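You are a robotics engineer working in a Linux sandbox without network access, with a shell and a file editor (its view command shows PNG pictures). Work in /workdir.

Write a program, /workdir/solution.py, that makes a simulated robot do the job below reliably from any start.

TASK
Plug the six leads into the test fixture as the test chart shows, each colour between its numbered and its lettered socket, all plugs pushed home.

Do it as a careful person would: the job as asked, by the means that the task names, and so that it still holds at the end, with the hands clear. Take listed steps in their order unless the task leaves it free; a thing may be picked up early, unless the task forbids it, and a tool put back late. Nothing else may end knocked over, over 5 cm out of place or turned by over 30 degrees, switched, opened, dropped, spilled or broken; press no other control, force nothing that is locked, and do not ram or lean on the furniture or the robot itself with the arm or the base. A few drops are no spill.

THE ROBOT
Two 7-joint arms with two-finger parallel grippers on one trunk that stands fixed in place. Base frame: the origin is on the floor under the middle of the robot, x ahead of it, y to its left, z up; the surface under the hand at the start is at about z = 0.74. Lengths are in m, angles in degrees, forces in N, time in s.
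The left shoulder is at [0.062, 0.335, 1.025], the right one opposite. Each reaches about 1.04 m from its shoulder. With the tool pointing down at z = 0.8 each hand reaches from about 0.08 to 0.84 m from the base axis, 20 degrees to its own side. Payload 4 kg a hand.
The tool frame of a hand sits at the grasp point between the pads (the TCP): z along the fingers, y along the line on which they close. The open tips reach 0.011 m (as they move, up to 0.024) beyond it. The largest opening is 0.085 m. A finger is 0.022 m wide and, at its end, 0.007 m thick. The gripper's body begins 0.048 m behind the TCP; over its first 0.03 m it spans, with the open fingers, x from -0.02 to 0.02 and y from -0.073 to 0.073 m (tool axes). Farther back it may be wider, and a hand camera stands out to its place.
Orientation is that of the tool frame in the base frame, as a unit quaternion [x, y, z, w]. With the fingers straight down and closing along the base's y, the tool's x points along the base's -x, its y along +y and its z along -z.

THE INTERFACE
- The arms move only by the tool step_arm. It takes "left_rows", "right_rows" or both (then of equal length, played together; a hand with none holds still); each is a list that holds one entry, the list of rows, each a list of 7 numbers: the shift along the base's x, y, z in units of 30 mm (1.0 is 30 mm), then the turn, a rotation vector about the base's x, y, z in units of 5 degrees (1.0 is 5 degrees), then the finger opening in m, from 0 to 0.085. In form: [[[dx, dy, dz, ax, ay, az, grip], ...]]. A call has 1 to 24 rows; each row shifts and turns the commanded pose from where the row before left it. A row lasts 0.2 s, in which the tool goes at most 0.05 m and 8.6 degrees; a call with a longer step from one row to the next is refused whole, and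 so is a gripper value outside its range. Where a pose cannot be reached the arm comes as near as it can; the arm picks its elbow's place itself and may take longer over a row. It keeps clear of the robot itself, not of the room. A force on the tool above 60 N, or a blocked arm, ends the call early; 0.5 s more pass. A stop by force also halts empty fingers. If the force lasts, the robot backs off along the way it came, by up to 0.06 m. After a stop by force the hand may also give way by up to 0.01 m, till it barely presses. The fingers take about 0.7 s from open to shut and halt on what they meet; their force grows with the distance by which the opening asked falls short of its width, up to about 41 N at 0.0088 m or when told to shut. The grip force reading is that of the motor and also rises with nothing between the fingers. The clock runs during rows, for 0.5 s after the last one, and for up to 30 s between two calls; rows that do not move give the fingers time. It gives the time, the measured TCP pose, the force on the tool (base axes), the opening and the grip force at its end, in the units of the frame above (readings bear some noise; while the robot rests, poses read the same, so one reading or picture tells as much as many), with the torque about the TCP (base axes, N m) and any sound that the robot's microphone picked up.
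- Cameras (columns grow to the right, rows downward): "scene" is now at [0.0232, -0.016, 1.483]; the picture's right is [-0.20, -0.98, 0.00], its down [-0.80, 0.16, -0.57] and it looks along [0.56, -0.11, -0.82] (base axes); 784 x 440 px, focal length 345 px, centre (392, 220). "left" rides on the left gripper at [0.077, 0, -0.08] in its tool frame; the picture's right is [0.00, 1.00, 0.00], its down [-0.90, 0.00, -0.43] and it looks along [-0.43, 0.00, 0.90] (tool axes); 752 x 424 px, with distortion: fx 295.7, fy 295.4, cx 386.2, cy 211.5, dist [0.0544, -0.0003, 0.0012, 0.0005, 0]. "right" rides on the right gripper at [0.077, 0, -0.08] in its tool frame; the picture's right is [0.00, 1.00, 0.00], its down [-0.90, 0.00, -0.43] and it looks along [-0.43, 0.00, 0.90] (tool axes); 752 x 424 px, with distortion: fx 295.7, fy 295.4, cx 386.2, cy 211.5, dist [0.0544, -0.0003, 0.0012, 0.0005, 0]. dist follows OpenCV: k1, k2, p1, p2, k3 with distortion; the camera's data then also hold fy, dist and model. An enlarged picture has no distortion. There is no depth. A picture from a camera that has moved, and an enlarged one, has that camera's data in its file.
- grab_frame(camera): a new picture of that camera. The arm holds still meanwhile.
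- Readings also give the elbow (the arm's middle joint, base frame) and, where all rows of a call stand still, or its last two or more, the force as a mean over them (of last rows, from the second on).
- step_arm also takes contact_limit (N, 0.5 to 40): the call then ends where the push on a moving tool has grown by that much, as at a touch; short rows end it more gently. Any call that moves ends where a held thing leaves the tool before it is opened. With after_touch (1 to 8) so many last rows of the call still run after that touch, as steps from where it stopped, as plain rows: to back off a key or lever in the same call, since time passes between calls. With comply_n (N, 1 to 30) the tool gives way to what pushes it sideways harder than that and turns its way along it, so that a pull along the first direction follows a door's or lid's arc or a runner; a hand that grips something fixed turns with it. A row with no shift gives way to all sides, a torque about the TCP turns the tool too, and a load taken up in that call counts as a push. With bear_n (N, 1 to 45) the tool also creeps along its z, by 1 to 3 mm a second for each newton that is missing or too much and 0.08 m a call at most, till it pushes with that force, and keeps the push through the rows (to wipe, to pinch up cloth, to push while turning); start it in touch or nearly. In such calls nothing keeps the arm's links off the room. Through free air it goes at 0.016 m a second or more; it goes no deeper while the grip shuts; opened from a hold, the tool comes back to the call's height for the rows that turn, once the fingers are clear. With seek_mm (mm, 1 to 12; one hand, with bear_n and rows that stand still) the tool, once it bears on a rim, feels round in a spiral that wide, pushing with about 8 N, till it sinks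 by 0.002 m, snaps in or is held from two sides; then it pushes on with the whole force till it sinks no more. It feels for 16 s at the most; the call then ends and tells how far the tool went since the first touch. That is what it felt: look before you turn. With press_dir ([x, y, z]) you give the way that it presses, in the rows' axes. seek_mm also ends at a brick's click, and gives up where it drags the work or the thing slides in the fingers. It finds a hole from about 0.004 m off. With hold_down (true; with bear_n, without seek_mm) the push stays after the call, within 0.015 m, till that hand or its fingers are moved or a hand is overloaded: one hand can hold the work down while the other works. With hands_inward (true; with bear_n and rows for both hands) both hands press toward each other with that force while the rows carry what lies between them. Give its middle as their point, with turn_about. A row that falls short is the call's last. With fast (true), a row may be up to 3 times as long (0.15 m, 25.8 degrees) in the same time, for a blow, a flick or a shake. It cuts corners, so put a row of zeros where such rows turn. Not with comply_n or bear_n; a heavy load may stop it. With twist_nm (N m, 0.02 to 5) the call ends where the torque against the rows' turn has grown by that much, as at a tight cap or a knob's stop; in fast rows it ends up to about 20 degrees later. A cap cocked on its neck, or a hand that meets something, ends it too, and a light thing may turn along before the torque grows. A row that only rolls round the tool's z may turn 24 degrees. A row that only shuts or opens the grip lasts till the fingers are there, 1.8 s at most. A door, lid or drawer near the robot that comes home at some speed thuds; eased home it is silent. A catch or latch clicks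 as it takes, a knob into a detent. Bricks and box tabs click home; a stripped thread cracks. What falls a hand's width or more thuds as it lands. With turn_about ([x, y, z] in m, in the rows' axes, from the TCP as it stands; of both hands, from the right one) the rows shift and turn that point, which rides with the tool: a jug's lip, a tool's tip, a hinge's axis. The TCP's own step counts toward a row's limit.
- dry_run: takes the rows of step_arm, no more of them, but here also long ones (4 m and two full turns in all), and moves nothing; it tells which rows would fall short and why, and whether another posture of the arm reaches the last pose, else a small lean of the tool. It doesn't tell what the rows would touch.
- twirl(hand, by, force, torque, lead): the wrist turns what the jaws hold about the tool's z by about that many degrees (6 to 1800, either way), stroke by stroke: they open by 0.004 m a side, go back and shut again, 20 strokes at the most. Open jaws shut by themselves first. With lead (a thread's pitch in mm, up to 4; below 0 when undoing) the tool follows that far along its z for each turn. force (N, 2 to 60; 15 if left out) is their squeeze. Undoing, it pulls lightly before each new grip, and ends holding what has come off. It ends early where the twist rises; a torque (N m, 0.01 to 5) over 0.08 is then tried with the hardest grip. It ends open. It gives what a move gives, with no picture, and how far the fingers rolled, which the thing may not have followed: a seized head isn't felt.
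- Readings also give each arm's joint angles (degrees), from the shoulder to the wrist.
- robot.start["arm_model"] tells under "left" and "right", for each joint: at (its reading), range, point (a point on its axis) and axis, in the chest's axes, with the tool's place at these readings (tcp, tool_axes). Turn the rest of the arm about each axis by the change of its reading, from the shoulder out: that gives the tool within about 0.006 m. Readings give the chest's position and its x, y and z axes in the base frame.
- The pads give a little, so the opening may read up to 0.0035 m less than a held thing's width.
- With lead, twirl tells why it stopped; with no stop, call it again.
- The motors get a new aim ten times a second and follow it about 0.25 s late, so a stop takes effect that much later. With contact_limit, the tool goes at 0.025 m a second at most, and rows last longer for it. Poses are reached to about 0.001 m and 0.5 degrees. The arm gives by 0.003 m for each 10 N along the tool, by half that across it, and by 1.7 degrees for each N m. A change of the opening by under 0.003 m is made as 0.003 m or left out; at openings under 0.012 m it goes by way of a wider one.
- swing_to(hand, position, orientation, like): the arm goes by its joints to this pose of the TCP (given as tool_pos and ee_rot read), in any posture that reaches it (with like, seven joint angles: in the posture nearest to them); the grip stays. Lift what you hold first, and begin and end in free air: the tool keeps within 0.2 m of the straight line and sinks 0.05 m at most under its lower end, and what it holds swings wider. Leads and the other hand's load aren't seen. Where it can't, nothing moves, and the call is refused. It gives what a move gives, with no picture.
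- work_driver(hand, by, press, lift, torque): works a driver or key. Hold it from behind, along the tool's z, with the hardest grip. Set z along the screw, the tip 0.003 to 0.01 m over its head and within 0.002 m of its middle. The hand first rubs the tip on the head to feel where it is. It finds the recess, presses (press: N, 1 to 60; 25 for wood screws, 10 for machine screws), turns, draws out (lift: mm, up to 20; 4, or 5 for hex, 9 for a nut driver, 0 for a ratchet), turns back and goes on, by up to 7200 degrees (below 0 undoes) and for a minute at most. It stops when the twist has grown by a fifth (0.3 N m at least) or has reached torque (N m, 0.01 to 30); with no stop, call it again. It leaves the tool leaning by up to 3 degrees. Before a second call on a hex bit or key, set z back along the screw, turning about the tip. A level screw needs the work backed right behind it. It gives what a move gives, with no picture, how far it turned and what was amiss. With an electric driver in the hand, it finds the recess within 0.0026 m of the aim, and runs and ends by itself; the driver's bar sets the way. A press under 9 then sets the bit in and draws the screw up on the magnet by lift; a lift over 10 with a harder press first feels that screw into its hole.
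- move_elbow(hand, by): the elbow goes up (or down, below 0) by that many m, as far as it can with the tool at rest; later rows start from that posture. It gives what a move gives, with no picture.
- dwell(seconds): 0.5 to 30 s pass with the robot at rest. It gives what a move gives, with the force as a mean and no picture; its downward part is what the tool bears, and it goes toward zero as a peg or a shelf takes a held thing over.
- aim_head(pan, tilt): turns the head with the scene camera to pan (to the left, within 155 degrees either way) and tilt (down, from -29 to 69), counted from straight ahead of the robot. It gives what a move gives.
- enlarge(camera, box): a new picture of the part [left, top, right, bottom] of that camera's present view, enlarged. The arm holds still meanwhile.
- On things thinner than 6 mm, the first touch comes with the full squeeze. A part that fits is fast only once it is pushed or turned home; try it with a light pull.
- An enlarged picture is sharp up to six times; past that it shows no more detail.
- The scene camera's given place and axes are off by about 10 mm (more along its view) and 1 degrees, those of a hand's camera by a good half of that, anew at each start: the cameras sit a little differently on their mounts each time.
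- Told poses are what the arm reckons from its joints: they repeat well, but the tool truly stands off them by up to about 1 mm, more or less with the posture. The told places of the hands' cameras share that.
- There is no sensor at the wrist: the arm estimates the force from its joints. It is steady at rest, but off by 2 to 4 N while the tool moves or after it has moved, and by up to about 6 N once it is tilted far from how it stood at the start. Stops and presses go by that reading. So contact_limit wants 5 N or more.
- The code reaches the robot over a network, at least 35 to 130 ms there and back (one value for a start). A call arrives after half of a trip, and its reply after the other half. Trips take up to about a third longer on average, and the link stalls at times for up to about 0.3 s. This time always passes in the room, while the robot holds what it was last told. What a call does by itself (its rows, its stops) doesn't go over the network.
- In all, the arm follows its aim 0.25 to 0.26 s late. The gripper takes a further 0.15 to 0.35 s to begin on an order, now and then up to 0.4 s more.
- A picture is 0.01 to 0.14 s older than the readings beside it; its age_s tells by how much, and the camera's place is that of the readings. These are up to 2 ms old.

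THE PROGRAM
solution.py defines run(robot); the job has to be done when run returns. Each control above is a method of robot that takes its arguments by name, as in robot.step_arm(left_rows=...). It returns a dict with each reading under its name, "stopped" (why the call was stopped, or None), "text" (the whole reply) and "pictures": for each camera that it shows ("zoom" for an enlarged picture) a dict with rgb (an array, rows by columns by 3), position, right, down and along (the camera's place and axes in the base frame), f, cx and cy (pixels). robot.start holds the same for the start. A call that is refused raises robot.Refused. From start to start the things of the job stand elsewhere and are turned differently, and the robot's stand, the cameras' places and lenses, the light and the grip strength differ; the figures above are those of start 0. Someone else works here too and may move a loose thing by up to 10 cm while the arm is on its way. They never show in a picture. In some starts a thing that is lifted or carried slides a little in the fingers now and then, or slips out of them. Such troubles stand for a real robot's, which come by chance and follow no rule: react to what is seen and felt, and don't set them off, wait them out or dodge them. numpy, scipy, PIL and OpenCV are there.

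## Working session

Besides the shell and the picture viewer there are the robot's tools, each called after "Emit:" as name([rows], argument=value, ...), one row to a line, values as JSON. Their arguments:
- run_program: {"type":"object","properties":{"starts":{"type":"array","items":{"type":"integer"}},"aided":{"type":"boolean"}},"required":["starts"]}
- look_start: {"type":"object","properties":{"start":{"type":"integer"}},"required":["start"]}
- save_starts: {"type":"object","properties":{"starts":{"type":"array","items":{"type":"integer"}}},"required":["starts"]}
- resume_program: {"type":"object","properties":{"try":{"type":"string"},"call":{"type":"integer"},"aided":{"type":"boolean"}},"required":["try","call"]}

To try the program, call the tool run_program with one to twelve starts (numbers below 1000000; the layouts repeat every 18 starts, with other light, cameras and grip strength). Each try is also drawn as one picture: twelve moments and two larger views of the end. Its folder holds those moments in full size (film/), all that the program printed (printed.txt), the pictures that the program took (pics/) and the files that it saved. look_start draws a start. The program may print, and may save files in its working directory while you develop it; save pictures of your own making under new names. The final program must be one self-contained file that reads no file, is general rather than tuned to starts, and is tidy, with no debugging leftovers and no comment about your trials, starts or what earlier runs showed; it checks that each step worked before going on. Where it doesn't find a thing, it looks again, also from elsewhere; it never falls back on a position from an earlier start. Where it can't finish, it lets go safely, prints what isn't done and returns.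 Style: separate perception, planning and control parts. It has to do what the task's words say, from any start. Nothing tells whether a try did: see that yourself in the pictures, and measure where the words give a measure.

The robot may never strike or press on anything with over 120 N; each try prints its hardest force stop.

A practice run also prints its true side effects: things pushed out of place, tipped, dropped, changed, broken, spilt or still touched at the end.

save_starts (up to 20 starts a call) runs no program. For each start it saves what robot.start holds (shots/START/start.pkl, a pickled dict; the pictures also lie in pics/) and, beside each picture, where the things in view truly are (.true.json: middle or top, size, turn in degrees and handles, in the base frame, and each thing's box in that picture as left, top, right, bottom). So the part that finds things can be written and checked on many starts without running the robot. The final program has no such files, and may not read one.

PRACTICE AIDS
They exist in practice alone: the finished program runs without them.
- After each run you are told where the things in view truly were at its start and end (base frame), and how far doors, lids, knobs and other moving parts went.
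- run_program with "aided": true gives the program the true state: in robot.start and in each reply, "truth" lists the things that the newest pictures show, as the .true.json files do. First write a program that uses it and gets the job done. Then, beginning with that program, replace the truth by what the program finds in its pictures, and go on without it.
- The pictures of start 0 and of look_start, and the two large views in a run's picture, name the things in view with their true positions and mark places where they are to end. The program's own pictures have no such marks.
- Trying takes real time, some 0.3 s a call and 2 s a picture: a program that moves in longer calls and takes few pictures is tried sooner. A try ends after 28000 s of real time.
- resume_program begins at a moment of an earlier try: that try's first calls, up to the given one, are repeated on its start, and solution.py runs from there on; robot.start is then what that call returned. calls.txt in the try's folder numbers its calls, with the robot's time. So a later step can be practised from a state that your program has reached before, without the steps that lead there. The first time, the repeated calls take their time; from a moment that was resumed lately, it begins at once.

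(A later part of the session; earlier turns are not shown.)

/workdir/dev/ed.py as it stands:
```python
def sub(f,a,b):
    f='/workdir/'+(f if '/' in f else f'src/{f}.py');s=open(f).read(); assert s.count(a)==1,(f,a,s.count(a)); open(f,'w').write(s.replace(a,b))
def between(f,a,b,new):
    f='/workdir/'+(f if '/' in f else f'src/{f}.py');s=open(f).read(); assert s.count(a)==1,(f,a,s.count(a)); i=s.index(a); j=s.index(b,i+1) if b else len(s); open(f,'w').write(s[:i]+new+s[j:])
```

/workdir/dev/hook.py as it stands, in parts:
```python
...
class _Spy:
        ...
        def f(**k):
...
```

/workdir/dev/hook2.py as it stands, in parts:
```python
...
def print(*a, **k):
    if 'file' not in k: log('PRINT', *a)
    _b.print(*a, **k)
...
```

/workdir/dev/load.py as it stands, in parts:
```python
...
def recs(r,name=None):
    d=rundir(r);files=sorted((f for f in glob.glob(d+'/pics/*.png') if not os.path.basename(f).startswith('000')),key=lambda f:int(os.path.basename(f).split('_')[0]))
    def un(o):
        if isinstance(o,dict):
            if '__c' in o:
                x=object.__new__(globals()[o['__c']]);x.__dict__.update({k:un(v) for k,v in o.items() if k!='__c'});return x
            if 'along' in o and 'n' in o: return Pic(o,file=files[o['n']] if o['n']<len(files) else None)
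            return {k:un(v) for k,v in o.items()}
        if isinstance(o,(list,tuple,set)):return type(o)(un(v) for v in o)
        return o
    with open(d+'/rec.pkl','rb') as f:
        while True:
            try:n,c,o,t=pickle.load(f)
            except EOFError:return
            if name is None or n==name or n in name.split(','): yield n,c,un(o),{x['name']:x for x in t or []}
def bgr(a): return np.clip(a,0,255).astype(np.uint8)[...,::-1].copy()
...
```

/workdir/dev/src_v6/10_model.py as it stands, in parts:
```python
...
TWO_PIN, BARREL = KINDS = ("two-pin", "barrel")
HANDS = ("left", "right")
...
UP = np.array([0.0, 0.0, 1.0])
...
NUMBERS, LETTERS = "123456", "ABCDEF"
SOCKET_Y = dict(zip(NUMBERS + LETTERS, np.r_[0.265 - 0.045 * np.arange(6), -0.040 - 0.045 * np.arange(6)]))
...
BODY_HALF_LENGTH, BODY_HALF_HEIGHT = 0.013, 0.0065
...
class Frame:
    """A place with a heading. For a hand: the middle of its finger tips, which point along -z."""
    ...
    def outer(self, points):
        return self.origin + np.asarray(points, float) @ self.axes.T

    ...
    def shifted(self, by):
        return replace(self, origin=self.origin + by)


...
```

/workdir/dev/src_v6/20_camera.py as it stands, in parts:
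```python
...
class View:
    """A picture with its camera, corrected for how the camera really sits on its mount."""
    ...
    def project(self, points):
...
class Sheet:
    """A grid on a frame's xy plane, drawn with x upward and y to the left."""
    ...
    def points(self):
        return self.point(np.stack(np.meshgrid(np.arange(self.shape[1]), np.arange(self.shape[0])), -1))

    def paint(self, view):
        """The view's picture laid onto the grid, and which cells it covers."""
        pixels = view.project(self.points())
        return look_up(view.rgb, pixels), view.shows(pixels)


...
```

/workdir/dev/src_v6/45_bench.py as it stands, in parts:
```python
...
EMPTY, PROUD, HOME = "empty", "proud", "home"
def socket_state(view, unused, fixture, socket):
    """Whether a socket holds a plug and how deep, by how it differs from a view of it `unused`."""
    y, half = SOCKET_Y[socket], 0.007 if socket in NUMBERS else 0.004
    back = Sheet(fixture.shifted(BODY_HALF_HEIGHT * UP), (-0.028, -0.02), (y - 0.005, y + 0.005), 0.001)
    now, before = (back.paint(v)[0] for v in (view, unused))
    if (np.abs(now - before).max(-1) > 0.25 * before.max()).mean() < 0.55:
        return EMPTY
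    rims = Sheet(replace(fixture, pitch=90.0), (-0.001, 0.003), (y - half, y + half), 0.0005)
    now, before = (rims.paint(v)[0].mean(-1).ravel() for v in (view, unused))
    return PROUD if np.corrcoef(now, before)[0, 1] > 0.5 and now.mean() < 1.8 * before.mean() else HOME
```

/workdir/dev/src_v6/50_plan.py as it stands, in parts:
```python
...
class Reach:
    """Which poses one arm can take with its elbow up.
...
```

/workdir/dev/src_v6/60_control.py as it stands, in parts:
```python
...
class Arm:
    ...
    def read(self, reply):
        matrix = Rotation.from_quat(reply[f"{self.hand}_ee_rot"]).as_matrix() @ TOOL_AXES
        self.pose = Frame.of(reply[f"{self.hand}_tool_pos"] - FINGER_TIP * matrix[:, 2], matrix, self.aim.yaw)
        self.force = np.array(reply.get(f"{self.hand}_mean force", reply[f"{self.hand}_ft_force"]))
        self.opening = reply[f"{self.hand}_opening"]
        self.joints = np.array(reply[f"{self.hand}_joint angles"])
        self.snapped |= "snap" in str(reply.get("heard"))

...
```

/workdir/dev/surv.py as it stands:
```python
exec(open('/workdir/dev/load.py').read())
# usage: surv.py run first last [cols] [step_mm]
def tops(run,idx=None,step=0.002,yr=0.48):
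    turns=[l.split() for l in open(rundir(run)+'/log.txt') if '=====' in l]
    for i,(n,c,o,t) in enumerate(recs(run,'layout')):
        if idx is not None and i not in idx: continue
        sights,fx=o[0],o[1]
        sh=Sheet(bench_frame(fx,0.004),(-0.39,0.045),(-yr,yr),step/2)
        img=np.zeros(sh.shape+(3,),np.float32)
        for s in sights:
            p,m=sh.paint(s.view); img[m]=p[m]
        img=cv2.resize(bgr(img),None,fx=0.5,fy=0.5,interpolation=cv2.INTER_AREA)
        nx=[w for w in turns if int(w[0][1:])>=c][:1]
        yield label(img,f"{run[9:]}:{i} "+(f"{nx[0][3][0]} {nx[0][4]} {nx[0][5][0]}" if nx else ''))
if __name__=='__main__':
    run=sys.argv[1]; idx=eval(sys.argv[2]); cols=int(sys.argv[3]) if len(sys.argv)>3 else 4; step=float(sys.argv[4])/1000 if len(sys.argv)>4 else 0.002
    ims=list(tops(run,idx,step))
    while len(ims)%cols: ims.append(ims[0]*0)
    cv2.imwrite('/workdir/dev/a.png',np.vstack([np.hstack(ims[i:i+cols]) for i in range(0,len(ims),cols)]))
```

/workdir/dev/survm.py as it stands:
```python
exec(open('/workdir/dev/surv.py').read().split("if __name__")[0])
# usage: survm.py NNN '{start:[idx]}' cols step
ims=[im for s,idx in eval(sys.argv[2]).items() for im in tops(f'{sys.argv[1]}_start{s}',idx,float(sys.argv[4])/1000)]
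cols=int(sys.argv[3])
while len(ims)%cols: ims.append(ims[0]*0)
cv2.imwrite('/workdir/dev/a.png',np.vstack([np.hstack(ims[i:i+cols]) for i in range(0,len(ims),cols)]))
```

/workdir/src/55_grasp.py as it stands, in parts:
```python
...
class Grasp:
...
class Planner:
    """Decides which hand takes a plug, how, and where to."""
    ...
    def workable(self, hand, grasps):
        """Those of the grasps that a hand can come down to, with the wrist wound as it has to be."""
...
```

```bash
cd /workdir && cat src/40_leads.py
```

```text
# ======================================================================================
# Perception: the leads
# ======================================================================================

MAT = len(COLOURS)  # the share of the bench's green mat follows those of the colours
LYING_DOUBT = np.array([0.003, 0.003, 0.003, 5.0, 4.0, 3.0])
HELD_DOUBT = np.array([0.002, 0.001, 0.002, 0.5, 4.0, 0.01])


def colour_shares(rgb):
    """How surely each pixel has each lead's colour, and how surely it is the mat."""
    vivid = vivid_shares(rgb)
    plain = 1 - vivid.sum(-1).clip(0, 1)
    red, green, blue = np.moveaxis(cv2.GaussianBlur(rgb, (0, 0), 0.7), -1, 0)
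    excess, light = green - 0.6 * red - 0.4 * blue, rgb.mean(-1)
    greenness = excess / (green + 5)
    surely_mat = (plain > 0.9) & (greenness > 0.06) & (light > 20)
    light = light / local_level(light, surely_mat, 75)
    mat = (ramp(greenness / local_level(greenness, surely_mat, 50), 0.38, 0.62) * ramp(blue / (green + 5), 1.05, 1.0)
           * ramp((excess + 2) / (ndimage.maximum_filter(excess * surely_mat, 5) + 2), 0.35, 0.6)
           * ramp(excess / local_level(excess, surely_mat, 30), 0.24, 0.36))  # black sides mirror the mat, but dimly
    bright = ramp(light, 0.95, 1.25)
    return np.float32(np.dstack([vivid, plain[..., None] * np.dstack([(1 - mat) * bright, (1 - mat) * (1 - bright), mat])]))


def local_level(value, mask, percentile):
    """A percentile of the masked values round each pixel."""
    size = tuple(np.array(value.shape[::-1]) // 16 + 1)
    weight, total = (cv2.resize(np.float32(a), size, interpolation=cv2.INTER_AREA) for a in (mask, value * mask))
    if weight.max() <= 0.5:
        return np.full_like(value, max(value.mean(), 0.25))
    nearest = ndimage.distance_transform_edt(weight <= 0.5, return_distances=False, return_indices=True)
    level = ndimage.percentile_filter((total / np.maximum(weight, 0.5))[tuple(nearest)], percentile, 11)
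    return cv2.resize(level, value.shape[::-1])


class Sight:
    """An enlarged view sorted into colours; the fixture and what lies off the mat are left blank."""

    def __init__(self, view, fixture, mat_edge=-np.inf):
        self.view = view
        self.shares = colour_shares(view.rgb)
        bench = bench_frame(fixture)
        x, y, _ = np.moveaxis(bench.inner(view.ground(bench.origin[2])), -1, 0)
        beyond = np.maximum(x - np.where(np.abs(y) < FIXTURE_HALF_WIDTH + 0.02, -0.003, 0.03), mat_edge - x)
        self.blank = beyond > 0
        self.shares[beyond > 0.01] = 0
        self.shares[self.blank, COLOURS.index("white"):] = 0

    def share(self, colour):
        """How well each pixel suits a plug of this colour; glare turns black to white."""
        return self.shares[..., COLOURS.index(colour)] + 0.6 * (colour == "black") * self.shares[..., COLOURS.index("white")]

    def at(self, points):
        pixels = self.view.project(points)
        return look_up(self.shares, pixels) * self.view.shows(pixels)[..., None]


def plug_parts(kind):
    return [BODY[kind], SLEEVE, CORD_STUB]


def silhouette(plug, shape, to_cells, slack):
    """Weights for the inside of a plug's coloured parts and for a band round them; `slack` is 1 mm in cells."""
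    def draw(parts):
        return fill_hulls(shape, [to_cells(plug.frame.outer(part)) for part in parts])

    whole = draw(plug_parts(plug.kind))
    band = grow(whole, 4 * slack) > grow(whole | draw(PINS[plug.kind]), slack)
    return np.float32(1 - grow(1 - whole, slack)), 1.5 * np.float32(band)


def spot_plugs(sight, sheet, colour):
    """The plugs of one colour that may lie on a sheet, each with how well its shape matches."""
    def evidence(grid):
        shares = sight.at(grid.points())
        own = shares[..., COLOURS.index(colour)]
        return own, own - 1.5 * shares[..., MAT]

    bulk = cv2.GaussianBlur(evidence(sheet)[1], (0, 0), 0.003 / sheet.step)
    plugs = []
    for _ in range(6):
        _, peak, _, cell = cv2.minMaxLoc(bulk)
        if peak < 0.2:
            break
        cv2.circle(bulk, cell, int(0.014 / sheet.step), -1, cv2.FILLED)
        spot = Frame(sheet.point(cell))
        stencil, window, shifts = (Sheet.square(spot, half, 0.001) for half in (0.044, 0.058, 0.014))
        own, gain = evidence(window)

        def match(kind, yaw, roll):
            inside, band = silhouette(Plug(colour, kind, Frame(spot.origin, yaw, 0.0, roll)), stencil.shape,
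                                      lambda points: stencil.cell(sight.view.cast(points, spot.origin[2])), 1)
            score = cv2.matchTemplate(gain, inside, cv2.TM_CCORR) - cv2.matchTemplate(own, band, cv2.TM_CCORR)
            _, best, _, shift = cv2.minMaxLoc(score / inside.sum())
            return Plug(colour, kind, Frame(shifts.point(shift), yaw), best - 0.1 * bool(roll))

        plugs += [max((match(kind, yaw, roll) for yaw in np.arange(-180.0, 180.0, 7.5)), key=lambda plug: plug.quality)
                  for kind, roll in ((BARREL, 0.0), (TWO_PIN, 0.0), (TWO_PIN, 90.0))]
    return plugs


def surface_patches(kind, count=160):
    """Points spread over a plug's coloured parts, and for each its outward normal times the area that it stands for."""
    hulls = [ConvexHull(part) for part in plug_parts(kind)]
    corners = np.vstack([hull.points[hull.simplices] for hull in hulls])
    normals = np.vstack([hull.equations[:, :3] for hull in hulls])
    areas = np.linalg.norm(np.cross(*np.moveaxis(corners[:, 1:] - corners[:, :1], 1, 0)), axis=1) / 2
    random = np.random.default_rng(0)
    faces = random.choice(len(areas), 60 * count, p=areas / areas.sum())
    dots = np.c_[np.einsum("nc,nck->nk", random.dirichlet(np.ones(3), len(faces)), corners[faces]), 0.004 * normals[faces]]
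    patches, members = kmeans2(dots, dots[:count], minit="matrix")
    return patches[:, :3], patches[:, 3:] / 0.004 * np.bincount(members)[:, None] * areas.sum() / len(dots)


SURFACE = {kind: surface_patches(kind) for kind in KINDS}


def search_plug(sights, plug, bench_z):
    """The plug turned any way up, and moved a little, so that it covers the most of its colour in all sights."""
    points, areas = SURFACE[plug.kind]
    corners = np.vstack([BODY[plug.kind], SLEEVE, *PINS[plug.kind]])

    def placed(states):
        turns = Rotation.from_euler("ZYX", states[:, 3:] * (1, -1, 1), degrees=True).as_matrix()
        return np.c_[states[:, :2], bench_z - (turns[:, 2] @ corners.T).min(1) + states[:, 2].clip(0)], turns

    def worth(states, blur):
        origins, turns = placed(states)
        total = -1000 * states[:, 2].clip(0, 0.012) - 0.1 * np.abs(states[:, 4:]).sum(1)
        for sight in sights:
            def shown(image, dots):
                image = cv2.GaussianBlur(image, (0, 0), blur * sight.view.scale_at(plug.frame.origin))
                return look_up(image, sight.view.project(origins[:, None] + dots @ turns.transpose(0, 2, 1)))

            toward = sight.view.centre - plug.frame.origin
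            facing = 1e6 * (toward / np.linalg.norm(toward) @ turns @ areas.T).clip(0)
            total += (facing * shown(sight.share(plug.colour) - 1.5 * sight.shares[..., MAT], points)).sum(1) / len(sights)
            total -= 40 * shown(sight.shares[..., MAT], PIN_MIDDLES[plug.kind]).mean(1) / len(sights)
        return total

    random = np.random.default_rng(0)
    spread = np.array([0.006, 0.006, 0.006, 40.0, 25.0, 45.0 * (plug.kind == TWO_PIN)])
    seeds = [np.r_[sight.view.cast(plug.frame.origin, plug.frame.origin[2] + height)[:2], height, np.zeros(3)]
             for sight, height in product(sights[:2], (0.0, 0.0, 0.0, 0.0, 0.012, 0.024, 0.036, 0.048))]  # it may hang on a cord
    states = np.repeat(seeds, 500, axis=0) + spread * random.normal(size=(500 * len(seeds), 6)) * (1, 1, 1, 9, 1, 1)
    scores = worth(states, 0.0015)
    for kept, step in zip((400, 300, 200, 140, 100, 70, 50, 30, 20, 10, 5, 2, 1), 0.4 * 0.84 ** np.arange(13)):
        changes = step * spread * random.normal(size=(kept, 600 // kept + 5, 6))
        changes[:, 0] = 0
        tries = states[np.argsort(-scores)[:kept], None] + changes
        scores = worth(tries.reshape(-1, 6), 0.003 * step).reshape(kept, -1)
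        states, scores = tries[np.arange(kept), scores.argmax(1)], scores.max(1)
    return replace(plug, frame=Frame.of(*(part[0] for part in placed(states))))


def best_ends(plugs, kinds):
    """The most convincing choice of at most one plug of each kind, no two in the same place."""
    def worth(choice):
        if len(choice) == 2 and np.linalg.norm(choice[0].frame.origin - choice[1].frame.origin) < 0.014:
            return -1.0
        return sum((plug.quality - 0.15) * BODY_WIDTH[plug.kind] for plug in choice)

    options = [[None] + [plug for plug in plugs if plug.kind == kind] for kind in kinds]
    return max(([plug for plug in choice if plug] for choice in product(*options)), key=worth)


def outline(view, plug):
    """Points of a plug that lie on its outline in a view, and the outline's outward normals there."""
    parts = plug_parts(plug.kind) + PINS[plug.kind]
    pixels = [view.project(plug.frame.outer(part)) for part in parts]
    points, normals = [], []
    for index in (0, 1):
        order = cv2.convexHull(np.float32(pixels[index]), returnPoints=False).ravel()
        order = np.r_[order, order[0]]
        sides = np.diff(pixels[index][order], axis=0)
        lengths = np.linalg.norm(sides, axis=1)
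        place = np.interp(np.arange(0, lengths.sum() - 1, 3.0), np.r_[0, lengths.cumsum()], np.arange(len(order)))
        side, share = place.astype(int), place[:, None] % 1
        on_rim = parts[index][order[side]] * (1 - share) + parts[index][order[side + 1]] * share
        others = grow(fill_hulls(view.size[::-1], pixels[:index] + pixels[index + 1:]), 2)
        free = look_up(others, view.project(plug.frame.outer(on_rim))[None])[0] == 0
        points.append(on_rim[free])
        normals.append((sides[:, ::-1] * (1, -1) / lengths[:, None])[side][free])
    return np.vstack(points), np.vstack(normals)


def find_edges(sight, plug, search):
    """Where, near a plug's outline, its colour gives way to the mat: (plug points, normals, pixels)."""
    points, normals = outline(sight.view, plug)
    pixels = sight.view.project(plug.frame.outer(points))
    span = search * sight.view.scale_at(plug.frame.origin)
    offsets = np.arange(-span - 6, span + 3, 0.5)
    probes = pixels[:, None] + offsets[:, None] * normals[:, None]
    shares = look_up(sight.shares, probes)
    rise = ndimage.correlate1d(shares[..., MAT], np.r_[-np.arange(1, 5), 0, np.arange(4, 0, -1)] / 10, mode="nearest")
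    behind = ndimage.correlate1d(look_up(sight.share(plug.colour), probes), np.r_[np.ones(12), np.zeros(13)] / 12)
    strength = rise * ramp(behind, 0.1, 0.3) * sight.view.shows(probes) * (np.abs(offsets) <= span)
    best = (strength - 0.2 * np.abs(offsets) / span).argmax(-1)
    found = strength[np.arange(len(best)), best] > 0.45
    return points[found], normals[found], (pixels + offsets[best, None] * normals)[found]


def fit_plug(sights, plug, doubt):
    """The plug moved so that its outline fits all sights; `doubt` is how far off its place and angles may be."""
    def moved(state):
        change = state[:6] * doubt
        return replace(plug, frame=Frame(plug.frame.outer(change[:3]), *(plug.frame.angles + change[3:])))

    def errors(state):
        frame = moved(state).frame
        gaps = [((pixels - sight.view.project(frame.outer(points))) * normals).sum(-1) - state[6]
                for sight, (points, normals, pixels) in zip(sights, edges)]
        gaps = np.concatenate(gaps)
        return np.r_[0.3 * np.sign(gaps) * np.sqrt(4 * np.log1p(gaps ** 2 / 4)), state]

    state = np.zeros(7)  # the last is how many pixels the colour bleeds past the outline
    for search in (0.006, 0.004, 0.0025, 0.0015, 0.001):
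        edges = [find_edges(sight, moved(state), search) for sight in sights]
        state = least_squares(errors, state, max_nfev=15).x
    plug = moved(state)
    return replace(plug, quality=np.mean([max(shape_match(sight, plug), -0.2) for sight in sights]))


def shape_match(sight, plug, strict=True):
    """Near 1 where a plug's colour fills its silhouette and, if `strict`, no more."""
    slack = round(0.001 * sight.view.scale_at(plug.frame.origin))
    inside, band = silhouette(plug, sight.blank.shape, sight.view.project, slack)
    filled = (inside * (sight.share(plug.colour) - 1.5 * sight.shares[..., MAT])).sum()
    return (filled - strict * (band * sight.shares[..., COLOURS.index(plug.colour)]).sum()) / max(inside.sum(), 1)


def confirm_plug(sight, plug, doubt, tolerance):
    """The plug as a single sight shows it between the fingers; None unless that is about where it is expected."""
    seen = fit_plug([sight], plug, doubt)
    off = np.linalg.norm(np.diff(sight.view.project([seen.frame.origin, plug.frame.origin]), axis=0))
    in_place = off < tolerance * sight.view.scale_at(seen.frame.origin) and shape_match(sight, seen, strict=False) > 0.15
    return seen if in_place else None


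def gap_under(plug, bench_z):
    return plug.frame.outer(np.vstack([BODY[plug.kind], *PINS[plug.kind]]))[:, 2].min() - bench_z


def snugness(sight, plug):
    """The share of a plug's outline that has an edge right on it, less the share of its pins that lies on bare mat."""
    on_edges = len(find_edges(sight, plug, 0.0003)[0]) / max(len(outline(sight.view, plug)[0]), 1)
    return on_edges - sight.at(plug.frame.outer(PIN_MIDDLES[plug.kind])[None])[..., MAT].mean()


def measure_plug(sights, plug, kinds, bench_z):
    """The plug of one of these kinds that close sights show about where `plug` is expected, or None."""
    def promise(found):
        return found.quality - 8 * np.hypot(*(found.frame.origin - plug.frame.origin)[:2]) + 0.05 * (found.kind == plug.kind)

    def worth(found):
        return (promise(found) + 0.2 * np.mean([snugness(sight, found) for sight in sights])
                - 0.04 * (np.abs(wrap(2 * found.frame.angles[1:])).max() > 10) - 0.1 * ramp(gap_under(found, bench_z), 0.001, 0.004))

    sheet = Sheet.square(Frame(np.r_[plug.frame.origin[:2], bench_z + BODY_HALF_HEIGHT]), 0.03, 0.001)
    spots = [spot for sight in sights[:2] for spot in spot_plugs(sight, sheet, plug.colour) if spot.kind in kinds]
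    if not spots:
        return None
    spot = max(spots, key=promise)
    found = fit_plug(sights, spot, LYING_DOUBT)
    if found.quality < 0.88 or found.kind != plug.kind or gap_under(found, bench_z) > 0.0015:
        turned = [fit_plug(sights, search_plug(sights, replace(spot, kind=kind), bench_z), LYING_DOUBT) for kind in kinds]
        found = max(found, *turned, key=worth)
    if gap_under(found, bench_z) > 0.0015:  # with nothing under it to go by, other tilts give much the same outline
        tilts = product({0.0, round(found.frame.pitch, -1)}, (-50.0, -20.0, 20.0, 50.0) if found.kind == TWO_PIN else (0.0,))
        guesses = [replace(found, frame=replace(found.frame, pitch=pitch, roll=roll)) for pitch, roll in tilts]
        found = max(found, *(fit_plug(sights, guess, LYING_DOUBT) for guess in guesses), key=worth)
    return settled(found, bench_z) if found.quality > 0.3 else None


def cord_on(sight, plug):
    """Whether another lead's cord lies on the body of a held plug. White and black may be mere glare and shadow."""
    body = 1 - grow(1 - fill_hulls(sight.blank.shape, [sight.view.project(plug.frame.outer(BODY[plug.kind]))]), 6)
    return any((sight.share(colour) * body).sum() > 0.17 * body.sum() for colour in HUES if colour != plug.colour)


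def settled(plug, bench_z):
    """A measured plug, taken to lie flat on the bench as far as it does not clearly lie otherwise."""
    frame = plug.frame
    pitch = frame.pitch * ramp(abs(frame.pitch), 2, 4)
    roll = wrap(2 * frame.roll) / 2
    roll *= ramp(abs(roll), 5, 9) * (plug.kind == TWO_PIN)
    plug = replace(plug, frame=Frame(frame.origin, frame.yaw, pitch, roll))
    gap = gap_under(plug, bench_z)
    return replace(plug, frame=plug.frame.shifted(-gap * ramp(gap, 0.003, 0.0015) * UP))
```

```bash
cd /workdir && python3 - <<'E'
import cv2,numpy as np,glob
d='runs/021_start50/'
fs=[d+'film/08_750s.png',d+'film/09_889s.png',d+'film/10_1041s.png']+sorted(glob.glob(d+'pics/*'),key=lambda f:int(f.split('/')[-1].split('_')[0]))[0:0]
print([f for f in sorted(glob.glob(d+'pics/*'))][-80:-50])
ims=[cv2.resize(cv2.imread(f),(800,450)) for f in fs]
print(cv2.imread(fs[0]).shape)
cv2.imwrite('dev/a.png',np.hstack(ims[1:]))
E
```

```text
['runs/021_start50/pics/610_zoom.json', 'runs/021_start50/pics/610_zoom.png', 'runs/021_start50/pics/616_zoom.json', 'runs/021_start50/pics/616_zoom.png', 'runs/021_start50/pics/619_zoom.json', 'runs/021_start50/pics/619_zoom.png', 'runs/021_start50/pics/622_zoom.json', 'runs/021_start50/pics/622_zoom.png', 'runs/021_start50/pics/628_zoom.json', 'runs/021_start50/pics/628_zoom.png', 'runs/021_start50/pics/633_zoom.json', 'runs/021_start50/pics/633_zoom.png', 'runs/021_start50/pics/635_zoom.json', 'runs/021_start50/pics/635_zoom.png', 'runs/021_start50/pics/650_zoom.json', 'runs/021_start50/pics/650_zoom.png', 'runs/021_start50/pics/651_zoom.json', 'runs/021_start50/pics/651_zoom.png', 'runs/021_start50/pics/652_zoom.json', 'runs/021_start50/pics/652_zoom.png', 'runs/021_start50/pics/655_zoom.json', 'runs/021_start50/pics/655_zoom.png',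 'runs/021_start50/pics/659_zoom.json', 'runs/021_start50/pics/659_zoom.png', 'runs/021_start50/pics/662_zoom.json', 'runs/021_start50/pics/662_zoom.png', 'runs/021_start50/pics/665_zoom.json', 'runs/021_start50/pics/665_zoom.png', 'runs/021_start50/pics/668_zoom.json', 'runs/021_start50/pics/668_zoom.png']
(400, 640, 3)
```

View /workdir/dev/a.png

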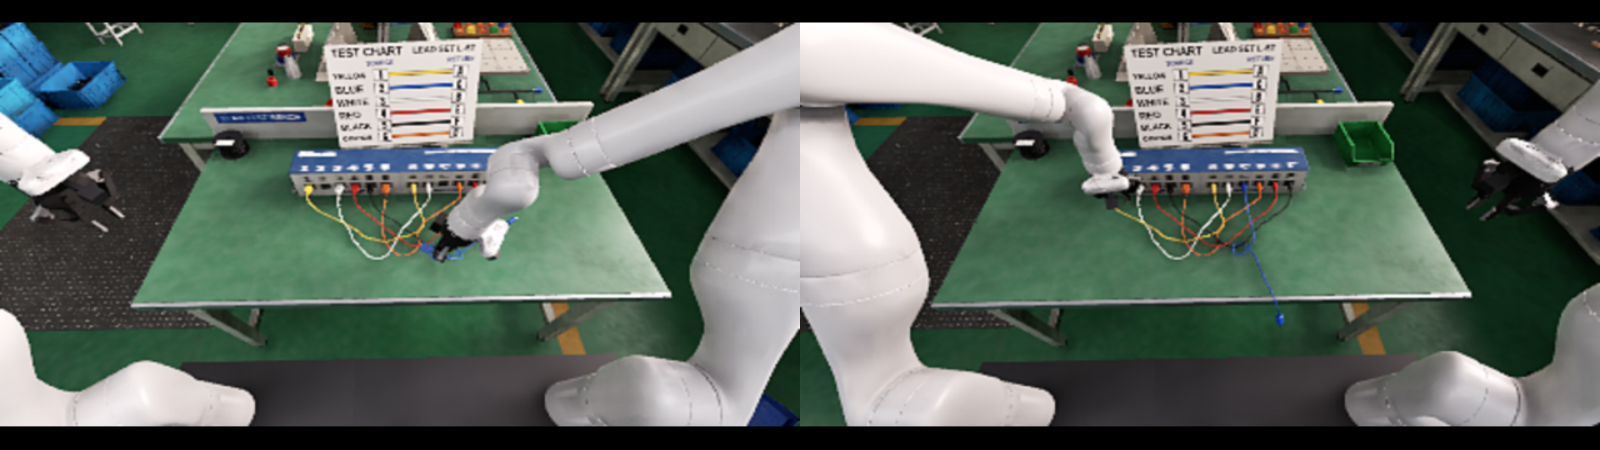

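```bash
cd /workdir
cat > dev/t_sock.py <<'E'
exec(open('/workdir/dev/load.py').read())
ims=[]
for n,c,o,t in recs('021_start51','socket_state'):
    (view,unused,fx,sock),r=o
    print(c,sock,r)
    for s in 'F','5','C':
        y=SOCKET_Y[s]
        back = Sheet(fx.shifted(BODY_HALF_HEIGHT * UP), (-0.028, -0.02), (y - 0.005, y + 0.005), 0.001)
        now, before = (back.paint(v)[0] for v in (view, unused))
        print(s,(np.abs(now - before).max(-1) > 0.25 * before.max()).mean(),before.mean((0,1)),now.mean((0,1)))
        for v in view,unused:
            px=v.project(fx.outer([-0.015,y,0]))
            im=cv2.resize(cv2.getRectSubPix(bgr(v.rgb),(80,80),tuple(map(float,px))),None,fx=4,fy=4)
            q=(v.project(back.points()[[0,0,-1,-1],[0,-1,-1,0]])-px+40)*4
            cv2.polylines(im,[np.int32(q)],True,(0,255,255),1)
            ims.append(im)
cv2.imwrite('/workdir/dev/a.png',np.hstack(ims[:6]))
E
python3 dev/t_sock.py; grep -c SOCKET runs/02*/log.txt | grep -v ":0"
```

```text
644 F empty
F 0.5454545454545454 [101.7137 108.874  102.5266] [58.1345 58.3984 60.025 ]
5 1.0 [105.0129 106.8225 100.6024] [30.242  29.2408 32.148 ]
C 1.0 [96.5553 98.9733 90.7094] [ 61.2518 109.0833 192.1115]
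runs/021_start51/log.txt:1
```

View /workdir/dev/a.png

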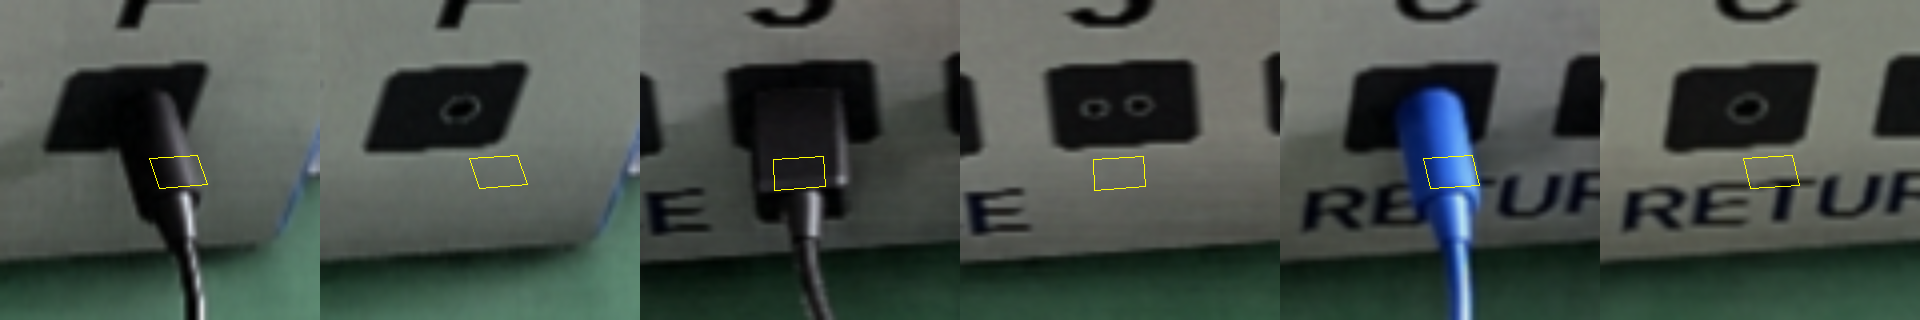

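```bash
cd /workdir && cat > dev/t_sock.py <<'E'
exec(open('/workdir/dev/load.py').read())
CH={('yellow',TWO_PIN):'1',('yellow',BARREL):'A',('blue',TWO_PIN):'2',('blue',BARREL):'C',('white',TWO_PIN):'3',('white',BARREL):'B',('red',TWO_PIN):'4',('red',BARREL):'E',('black',TWO_PIN):'5',('black',BARREL):'F',('orange',TWO_PIN):'6',('orange',BARREL):'D'}
import json
rows=[]
for d in sorted(glob.glob('/workdir/runs/02[01]_*')):
    r=d.split('/')[-1]
    files=sorted((f for f in glob.glob(d+'/pics/*.png') if not os.path.basename(f).startswith('000')),key=lambda f:int(os.path.basename(f).split('_')[0]))
    def view(n,like):
        j=json.load(open(files[n][:-3]+'json'))
        p={k:(np.array(v) if isinstance(v,list) else v) for k,v in j.items()};p['rgb']=cv2.imread(files[n])[...,::-1].copy()
        return View(p,like.mount,like.balance)
    unused=None
    for n,c,o,t in recs(r,'layout'):
        s=o[0][0];v0=s.view;fx=o[1];wanted=o[3]
        k=v0.picture['n']
        if unused is None: unused=view(k-2,v0)
        v=view(k-1,v0)
        for name,sock in CH.items():
            y=SOCKET_Y[sock];half=0.007 if sock in NUMBERS else 0.004
            out=[]
            for z,xs in (BODY_HALF_HEIGHT,(-0.028,-0.02)),(0,(-0.025,-0.016)):
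                back = Sheet(fx.shifted(z * UP), xs, (y - 0.005, y + 0.005), 0.001)
                now, before = (back.paint(w)[0] for w in (v, unused))
                out.append((np.abs(now - before).max(-1) > 0.25 * before.max()).mean())
            rims = Sheet(replace(fx, pitch=90.0), (-0.001, 0.003), (y - half, y + half), 0.0005)
            now, before = (rims.paint(w)[0].mean(-1).ravel() for w in (v, unused))
            rows.append((r,c,sock,name not in wanted,*out,np.corrcoef(now,before)[0,1],now.mean()/before.mean()))
pickle.dump(rows,open('/workdir/dev/sock.pkl','wb'))
for sock in NUMBERS+LETTERS:
    for seated in 0,1:
        a=np.array([r[4:] for r in rows if r[2]==sock and r[3]==seated and not (r[0]=='021_start51' and sock=='F' and r[1]>640)])
        print(sock,seated,len(a),'min',a.min(0).round(2),'max',a.max(0).round(2))
print([np.round(r[4:],2) for r in rows if (r[0]=='021_start51' and r[2]=='F' and r[1]>640)][:3])
E
sed -n 1,75p src/20_camera.py; cat runs/021_start50/pics/610_zoom.json | head -c 600; python3 dev/t_sock.py
```

```text
# ======================================================================================
# Perception: pictures
# ======================================================================================

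class View:
    """A picture with its camera, corrected for how the camera really sits on its mount."""

    def __init__(self, picture, mount=np.zeros(6), balance=np.ones(3)):
        told = Rotation.from_matrix(np.array([picture[k] for k in ("right", "down", "along")]).T)
        self.picture, self.balance = picture, balance
        self.centre = picture["position"] + told.apply(mount[:3])
        self.axes = (told * Rotation.from_rotvec(mount[3:])).as_matrix()
        self.focal = np.array([picture["f"], picture.get("fy", picture["f"])])
        self.middle = np.array([picture["cx"], picture["cy"]]) - 0.5
        self.size = np.array(picture["rgb"].shape[1::-1])

    @property
    def rgb(self):
        return np.float32(np.minimum(self.picture["rgb"] * self.balance, 255 * self.balance.min()))

    def project(self, points):
        local = (np.asarray(points, float) - self.centre) @ self.axes
        x, y = (local[..., i] / np.maximum(local[..., 2], 1e-3) for i in (0, 1))
        if "dist" in self.picture:
            k1, k2, p1, p2, k3 = self.picture["dist"]
            r2 = np.minimum(x * x + y * y, 4.0)
            gain = 1 + r2 * (k1 + r2 * (k2 + r2 * k3))
            x, y = (x * gain + 2 * p1 * x * y + p2 * (r2 + 2 * x * x),
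                    y * gain + 2 * p2 * x * y + p1 * (r2 + 2 * y * y))
        return np.stack([x, y], -1) * self.focal + self.middle

    def shows(self, pixels):
        return np.all((pixels >= 0) & (pixels <= self.size - 1), axis=-1)

    def scale_at(self, point):
        """Pixels per m."""
        return self.focal[0] / np.linalg.norm(point - self.centre)

    def cast(self, points, z):
        """Where the lines of sight through these points meet the level z."""
        sight = np.asarray(points) - self.centre
        return self.centre + sight * (z - self.centre[2]) / np.minimum(sight[..., 2:], -1e-3)

    def ground(self, z):
        """What each pixel of an enlarged picture shows of the level z."""
        columns, rows = np.meshgrid(*map(np.arange, self.size))
        slopes = (np.dstack([columns, rows]) - self.middle) / self.focal
        return self.cast(self.centre + self.axes[:, 2] + slopes @ self.axes[:, :2].T, z)


class Sheet:
    """A grid on a frame's xy plane, drawn with x upward and y to the left."""

    def __init__(self, frame, x_range, y_range, step):
        self.frame, self.step = frame, step
        self.corner = np.array([y_range[1], x_range[1]])
        self.shape = tuple(int(round((high - low) / step)) + 1 for low, high in (x_range, y_range))

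    @classmethod
    def square(cls, frame, half, step):
        return cls(frame, (-half, half), (-half, half), step)

    def point(self, cells):
        """The place of (column, row)."""
        y, x = np.moveaxis(self.corner - np.asarray(cells) * self.step, -1, 0)
        return self.frame.outer(np.stack([x, y, np.zeros_like(x)], -1))

    def cell(self, points):
        return (self.corner - self.frame.inner(points)[..., 1::-1]) / self.step

    def points(self):
        return self.point(np.stack(np.meshgrid(np.arange(self.shape[1]), np.arange(self.shape[0])), -1))

    def paint(self, view):
{"position": [0.304, -0.522, 0.9303], "right": [0.1719, 0.9851, 0.0023], "down": [0.8008, -0.141, 0.5822], "along": [0.5738, -0.0982, -0.813], "f": 436.7, "cx": 211.0, "cy": 303.2, "age_s": 0.101}Traceback (most recent call last):
  File "/workdir/dev/t_sock.py", line 16, in <module>
    if unused is None: unused=view(k-2,v0)
                              ~~~~^^^^^^^^
  File "/workdir/dev/t_sock.py", line 11, in view
    return View(p,like.mount,like.balance)
                  ^^^^^^^^^^
AttributeError: 'View' object has no attribute 'mount'
```

```bash
cd /workdir && python3 - <<'E'
s=open('dev/t_sock.py').read()
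s=s.replace("return View(p,like.mount,like.balance)","v=View(p,np.zeros(6),like.balance);v.centre=like.centre;v.axes=like.axes;return v")
open('dev/t_sock.py','w').write(s)
E
python3 dev/t_sock.py
```

```text
1 0 139 min [0.   0.   0.98 0.94] max [0.   0.   1.   1.04]
1 1 338 min [ 1.    1.   -0.33  3.3 ] max [1.   1.   0.3  5.81]
2 0 390 min [0.   0.   0.96 0.91] max [0.85 0.94 1.   1.07]
2 1 87 min [ 1.    1.   -0.19  1.9 ] max [1.   1.   0.29 3.35]
3 0 93 min [0.   0.   0.98 0.94] max [0.   0.   1.   1.04]
3 1 384 min [ 0.87  0.86 -0.43  4.28] max [1.   1.   0.29 7.91]
4 0 336 min [0.   0.   0.96 0.95] max [0.73 0.67 1.   1.1 ]
4 1 141 min [ 1.    1.   -0.27  1.72] max [1.   1.   0.35 3.26]
5 0 242 min [0.   0.   0.97 0.92] max [0.85 0.85 1.   1.05]
5 1 235 min [ 1.    0.96 -0.24  0.22] max [1.   1.   0.34 0.61]
6 0 79 min [0.   0.   0.98 0.94] max [0.   0.   1.   1.06]
6 1 398 min [ 1.    1.   -0.38  2.67] max [1.   1.   0.23 4.95]
A 0 133 min [0.   0.   0.98 0.95] max [0.   0.   1.   1.19]
A 1 344 min [ 0.88  1.   -0.55  3.14] max [1.   1.   0.19 5.51]
B 0 234 min [0.   0.   0.69 0.66] max [0.86 0.66 1.   1.05]
B 1 243 min [ 0.86  0.91 -0.61  3.89] max [1.   1.   0.09 8.03]
C 0 323 min [0.   0.   0.98 0.93] max [0.47 0.42 1.   1.05]
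C 1 154 min [ 0.98  0.99 -0.43  1.83] max [1.   1.   0.12 2.97]
D 0 91 min [0.   0.   0.99 0.96] max [0.   0.   1.   1.01]
D 1 386 min [ 0.9   1.   -0.38  2.65] max [1.   1.   0.21 4.16]
E 0 374 min [0.   0.   0.96 0.93] max [0.13 0.09 1.   1.06]
E 1 103 min [ 0.95  1.   -0.43  1.74] max [1.   1.   0.17 2.48]
F 0 83 min [0.   0.   0.99 0.97] max [0.   0.   1.   1.09]
F 1 370 min [ 0.62  0.82 -0.51  0.26] max [0.97 1.   0.25 0.88]
[array([0.55, 0.86, 0.09, 0.47]), array([0.55, 0.85, 0.06, 0.46]), array([0.55, 0.86, 0.12, 0.47])]
```

```bash
cd /workdir && python3 - <<'E'
exec(open('dev/ed.py').read())
sub('45_bench',"back = Sheet(fixture.shifted(BODY_HALF_HEIGHT * UP), (-0.028, -0.02), (y - 0.005, y + 0.005), 0.001)","back = Sheet(fixture, (-0.025, -0.016), (y - 0.005, y + 0.005), 0.001)")
E
python3 dev/survm.py 021 '{42:[11,12],47:[13,14],52:[12,13],53:[12,13],55:[15,16],57:[15,16],59:[9,10],61:[8,9],66:[13,14]}' 4 2
```

```text
(no output)
```

View /workdir/dev/a.png

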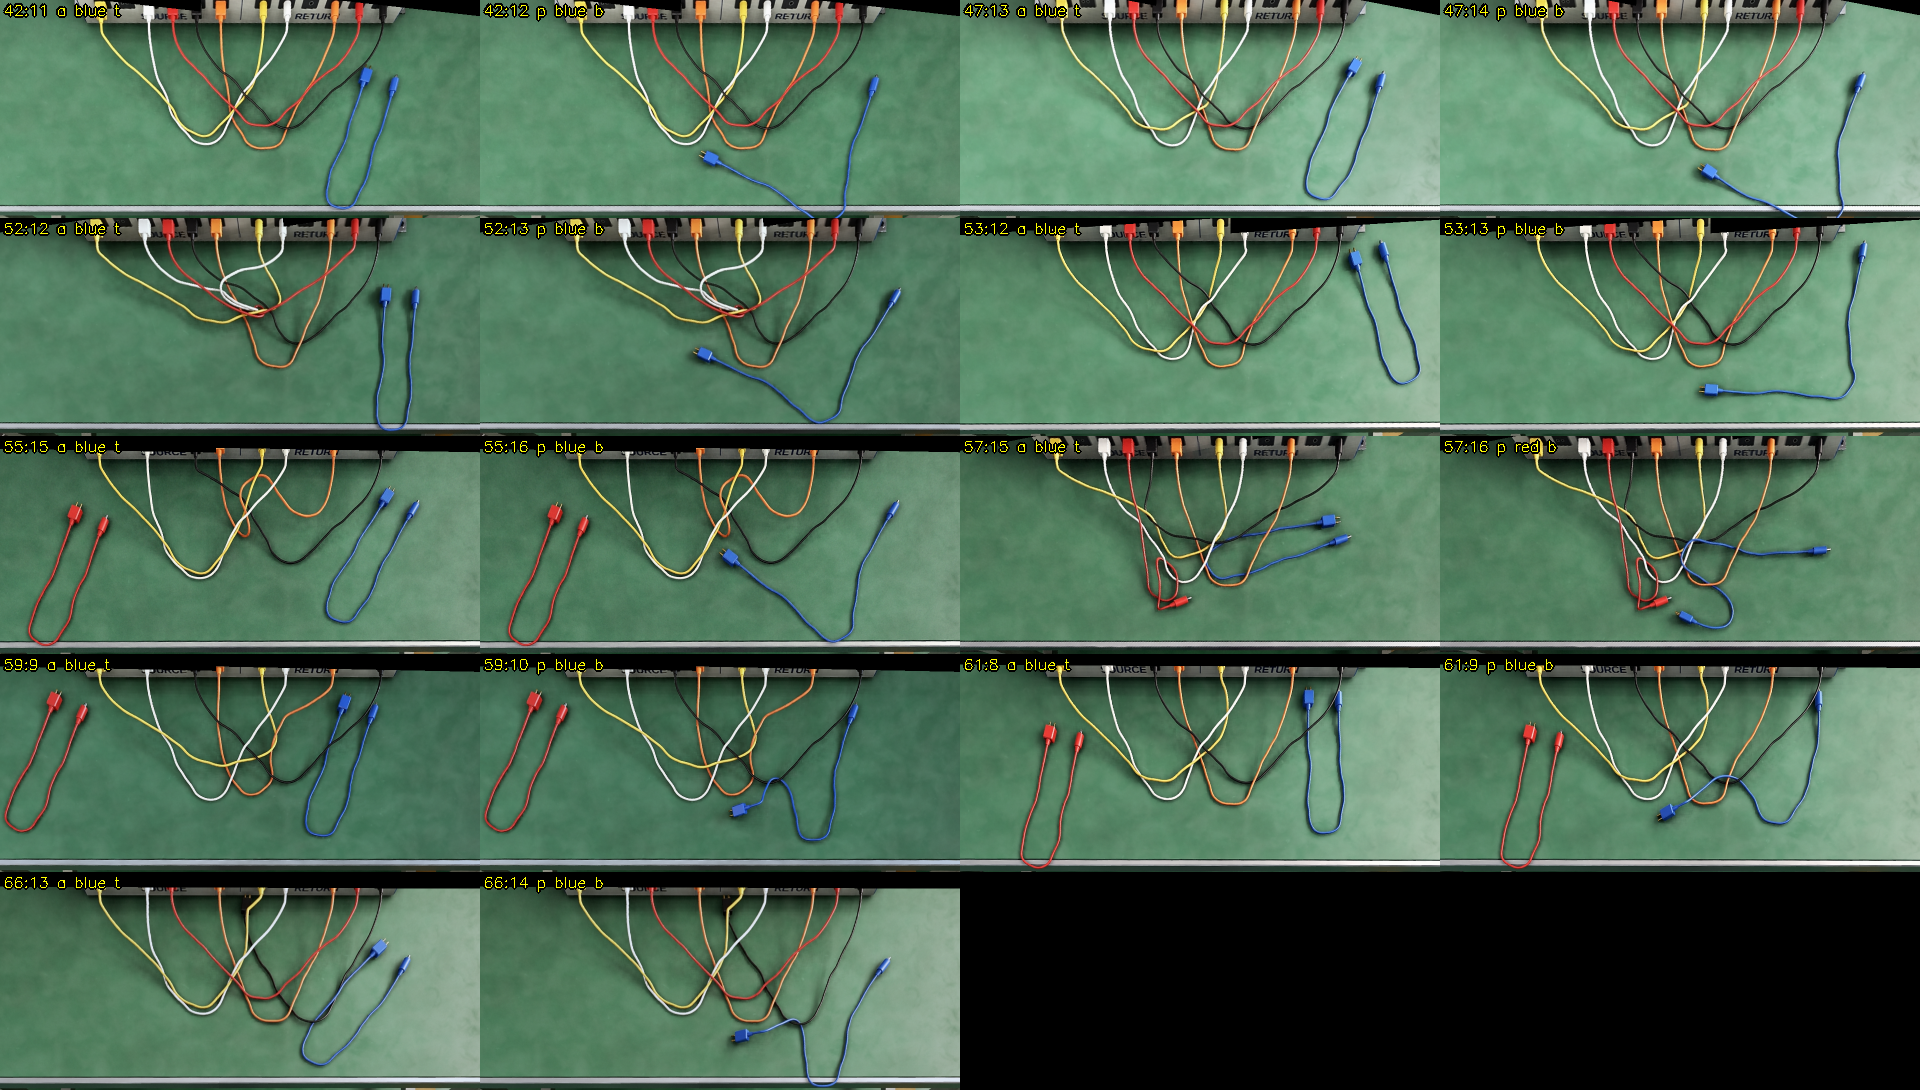

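```bash
cd /workdir && cat dev/t_re.py | head -40; cat > dev/t_slant.py <<'E'
exec(open('/workdir/dev/load.py').read())
CH={('yellow',TWO_PIN):'1',('yellow',BARREL):'A',('blue',TWO_PIN):'2',('blue',BARREL):'C',('white',TWO_PIN):'3',('white',BARREL):'B',('red',TWO_PIN):'4',('red',BARREL):'E',('black',TWO_PIN):'5',('black',BARREL):'F',('orange',TWO_PIN):'6',('orange',BARREL):'D'}
st=pickle.load(open('/workdir/shots/0/start.pkl','rb'))
for fxx in .625,.725:
  fx=Frame(np.array([fxx,.09,.79]))
  P=Planner({h:Reach(st,h) for h in HANDS},fx,CH,{n:HOME for n in CH if n!=('blue',TWO_PIN)})
  for x in -.03,-.04,-.05,-.06,-.07,-.08:
    out=[]
    for turn,pitch,roll in product((0,30,55),(0,20,35,50),(0,20)):
        op=0.022*np.tan(np.radians(turn))+0.004/np.cos(np.radians(turn))+0.006
        ok=''
        for h in HANDS:
            gs=[Grasp(Frame(P.bench.outer([x,-.14,0]),s*(-90+turn),pitch,s*roll),op,(0,1),0) for s in (1,-1)]
            if any(P.workable(h,gs)): ok+=h[0]
        if ok: out.append(f't{turn}p{pitch}r{roll}{ok}')
    print(fxx,x,*out)
E
python3 dev/t_slant.py
```

```text
exec(open('/workdir/dev/t_plan.py').read().split("if __name__")[0])
# replan recorded turns with the present code: t_re.py NNN '{start:[turn]}'
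import turns as TT
ims=[]
for s,ids in eval(sys.argv[2]).items():
    run=f'{sys.argv[1]}_start{s}';T=TT.turns(run);R=list(recs(run,'find_clutter,layout'))
    for i in ids:
        lo=[r for r in R if r[0]=='layout' and r[1]<=T[i]['call']][-1][2];fx=lo[1]
        (S,p,bz),_,_=[r for r in R if r[0]=='find_clutter' and r[1]>T[i]['call']][0][2]
        S=[Sight(x.view,fx) for x in S];t0=time.time();cl=find_clutter(S,p,bz);t1=time.time()
        pl=planner(s,fx,{n:HOME for n in CH if n not in lo[3]});h=pl.hands_for(p)[0]
        g0=pl.freest(h,pl.ways_in(h,p),cl,[]);direct=g0 is not None and hindrance(g0,cl)<14
        g=g0 if direct else pl.freest(h,pl.workable(h,shifting_grasps(p)+cord_grasps(cl.cord)),cl,[])
        w=pl.way_out(h,p,g,cl,not direct)
        print(s,i,T[i]['n'],T[i]['f'],direct,g0 and round(hindrance(g0,cl)),fmt(p.frame.relate(g.pose)),round(hindrance(g,cl)),np.round(np.array(g.entry)*1000),'cord z',[round((f.origin[2]-bz)*1000) for f in cl.cord],f'{t1-t0:.1f} {time.time()-t1:.1f}s')
        sh=Sheet.square(Frame(p.frame.outer([-.015,0,0])),0.075,0.15/339);im=bgr(sh.paint(S[0].view)[0])
        cell=lambda q:np.int32(sh.cell(S[0].view.cast(q,sh.frame.origin[2])))
        for c in cell(cl.solids)[::5]: cv2.circle(im,tuple(c),0,(255,255,0),-1)
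        for f in cl.cord: cv2.circle(im,tuple(cell(f.origin)),2,(255,0,255),-1)
        for pose,col in ((w,(0,255,0)),(g.landing,(0,0,0)),(g.pose,(255,255,255))):
            for k in (-1,1): cv2.polylines(im,[cv2.convexHull(np.int32(sh.cell(pose.outer(box_part((-.011,.011),(k*g.opening/2,k*(g.opening/2+.007)),(0,))))))],True,col,1)
        ims.append(label(im,f'{s}:{i} '+('direct' if direct else 'shift')+(' low' if 0<g.entry[2]<.01 else '')))
while len(ims)%5: ims.append(ims[0]*0)
cv2.imwrite('/workdir/dev/b.png',np.vstack([np.hstack(ims[i:i+5]) for i in range(0,len(ims),5)]))
0.625 -0.03 t55p50r20lr
0.625 -0.04 t30p35r20lr t30p50r20lr t55p35r20lr t55p50r20lr
0.625 -0.05 t30p20r20lr t30p35r20lr t30p50r20lr t55p20r20lr t55p35r20lr t55p50r0lr t55p50r20lr
0.625 -0.06 t0p0r20lr t0p20r20lr t30p0r20lr t30p20r20lr t30p35r20lr t30p50r20lr t55p0r20lr t55p20r20lr t55p35r0lr t55p35r20lr t55p50r0lr t55p50r20lr
0.625 -0.07 t0p0r20lr t0p20r20lr t0p35r20lr t0p50r20lr t30p0r20lr t30p20r20lr t30p35r20lr t30p50r0lr t30p50r20lr t55p0r20lr t55p20r0lr t55p20r20lr t55p35r0lr t55p35r20lr t55p50r0lr t55p50r20lr
0.625 -0.08 t0p0r20lr t0p20r20lr t0p35r20lr t0p50r20lr t30p0r20lr t30p20r0lr t30p20r20lr t30p35r0lr t30p35r20lr t30p50r0lr t30p50r20lr t55p0r20lr t55p20r0lr t55p20r20lr t55p35r0lr t55p35r20lr t55p50r0lr t55p50r20lr
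0.725 -0.03 t55p50r20lr
0.725 -0.04 t30p35r20lr t30p50r20lr t55p35r20lr t55p50r20lr
0.725 -0.05 t30p20r20lr t30p35r20lr t30p50r20lr t55p20r20lr t55p35r20lr t55p50r0lr t55p50r20lr
0.725 -0.06 t0p0r20lr t0p20r20lr t30p0r20r t30p20r20lr t30p35r20lr t30p50r20lr t55p0r20lr t55p20r20lr t55p35r0lr t55p35r20lr t55p50r0lr t55p50r20lr
0.725 -0.07 t0p0r20lr t0p20r20lr t0p35r20lr t0p50r20lr t30p0r20lr t30p20r20lr t30p35r20lr t30p50r0lr t30p50r20lr t55p0r20lr t55p20r0lr t55p20r20lr t55p35r0lr t55p35r20lr t55p50r0lr t55p50r20lr
0.725 -0.08 t0p0r20lr t0p20r20lr t0p35r20lr t0p50r20lr t30p0r20lr t30p20r0lr t30p20r20lr t30p35r0lr t30p35r20lr t30p50r0lr t30p50r20lr t55p0r20lr t55p20r0lr t55p20r20lr t55p35r0lr t55p35r20lr t55p50r0lr t55p50r20lr
```

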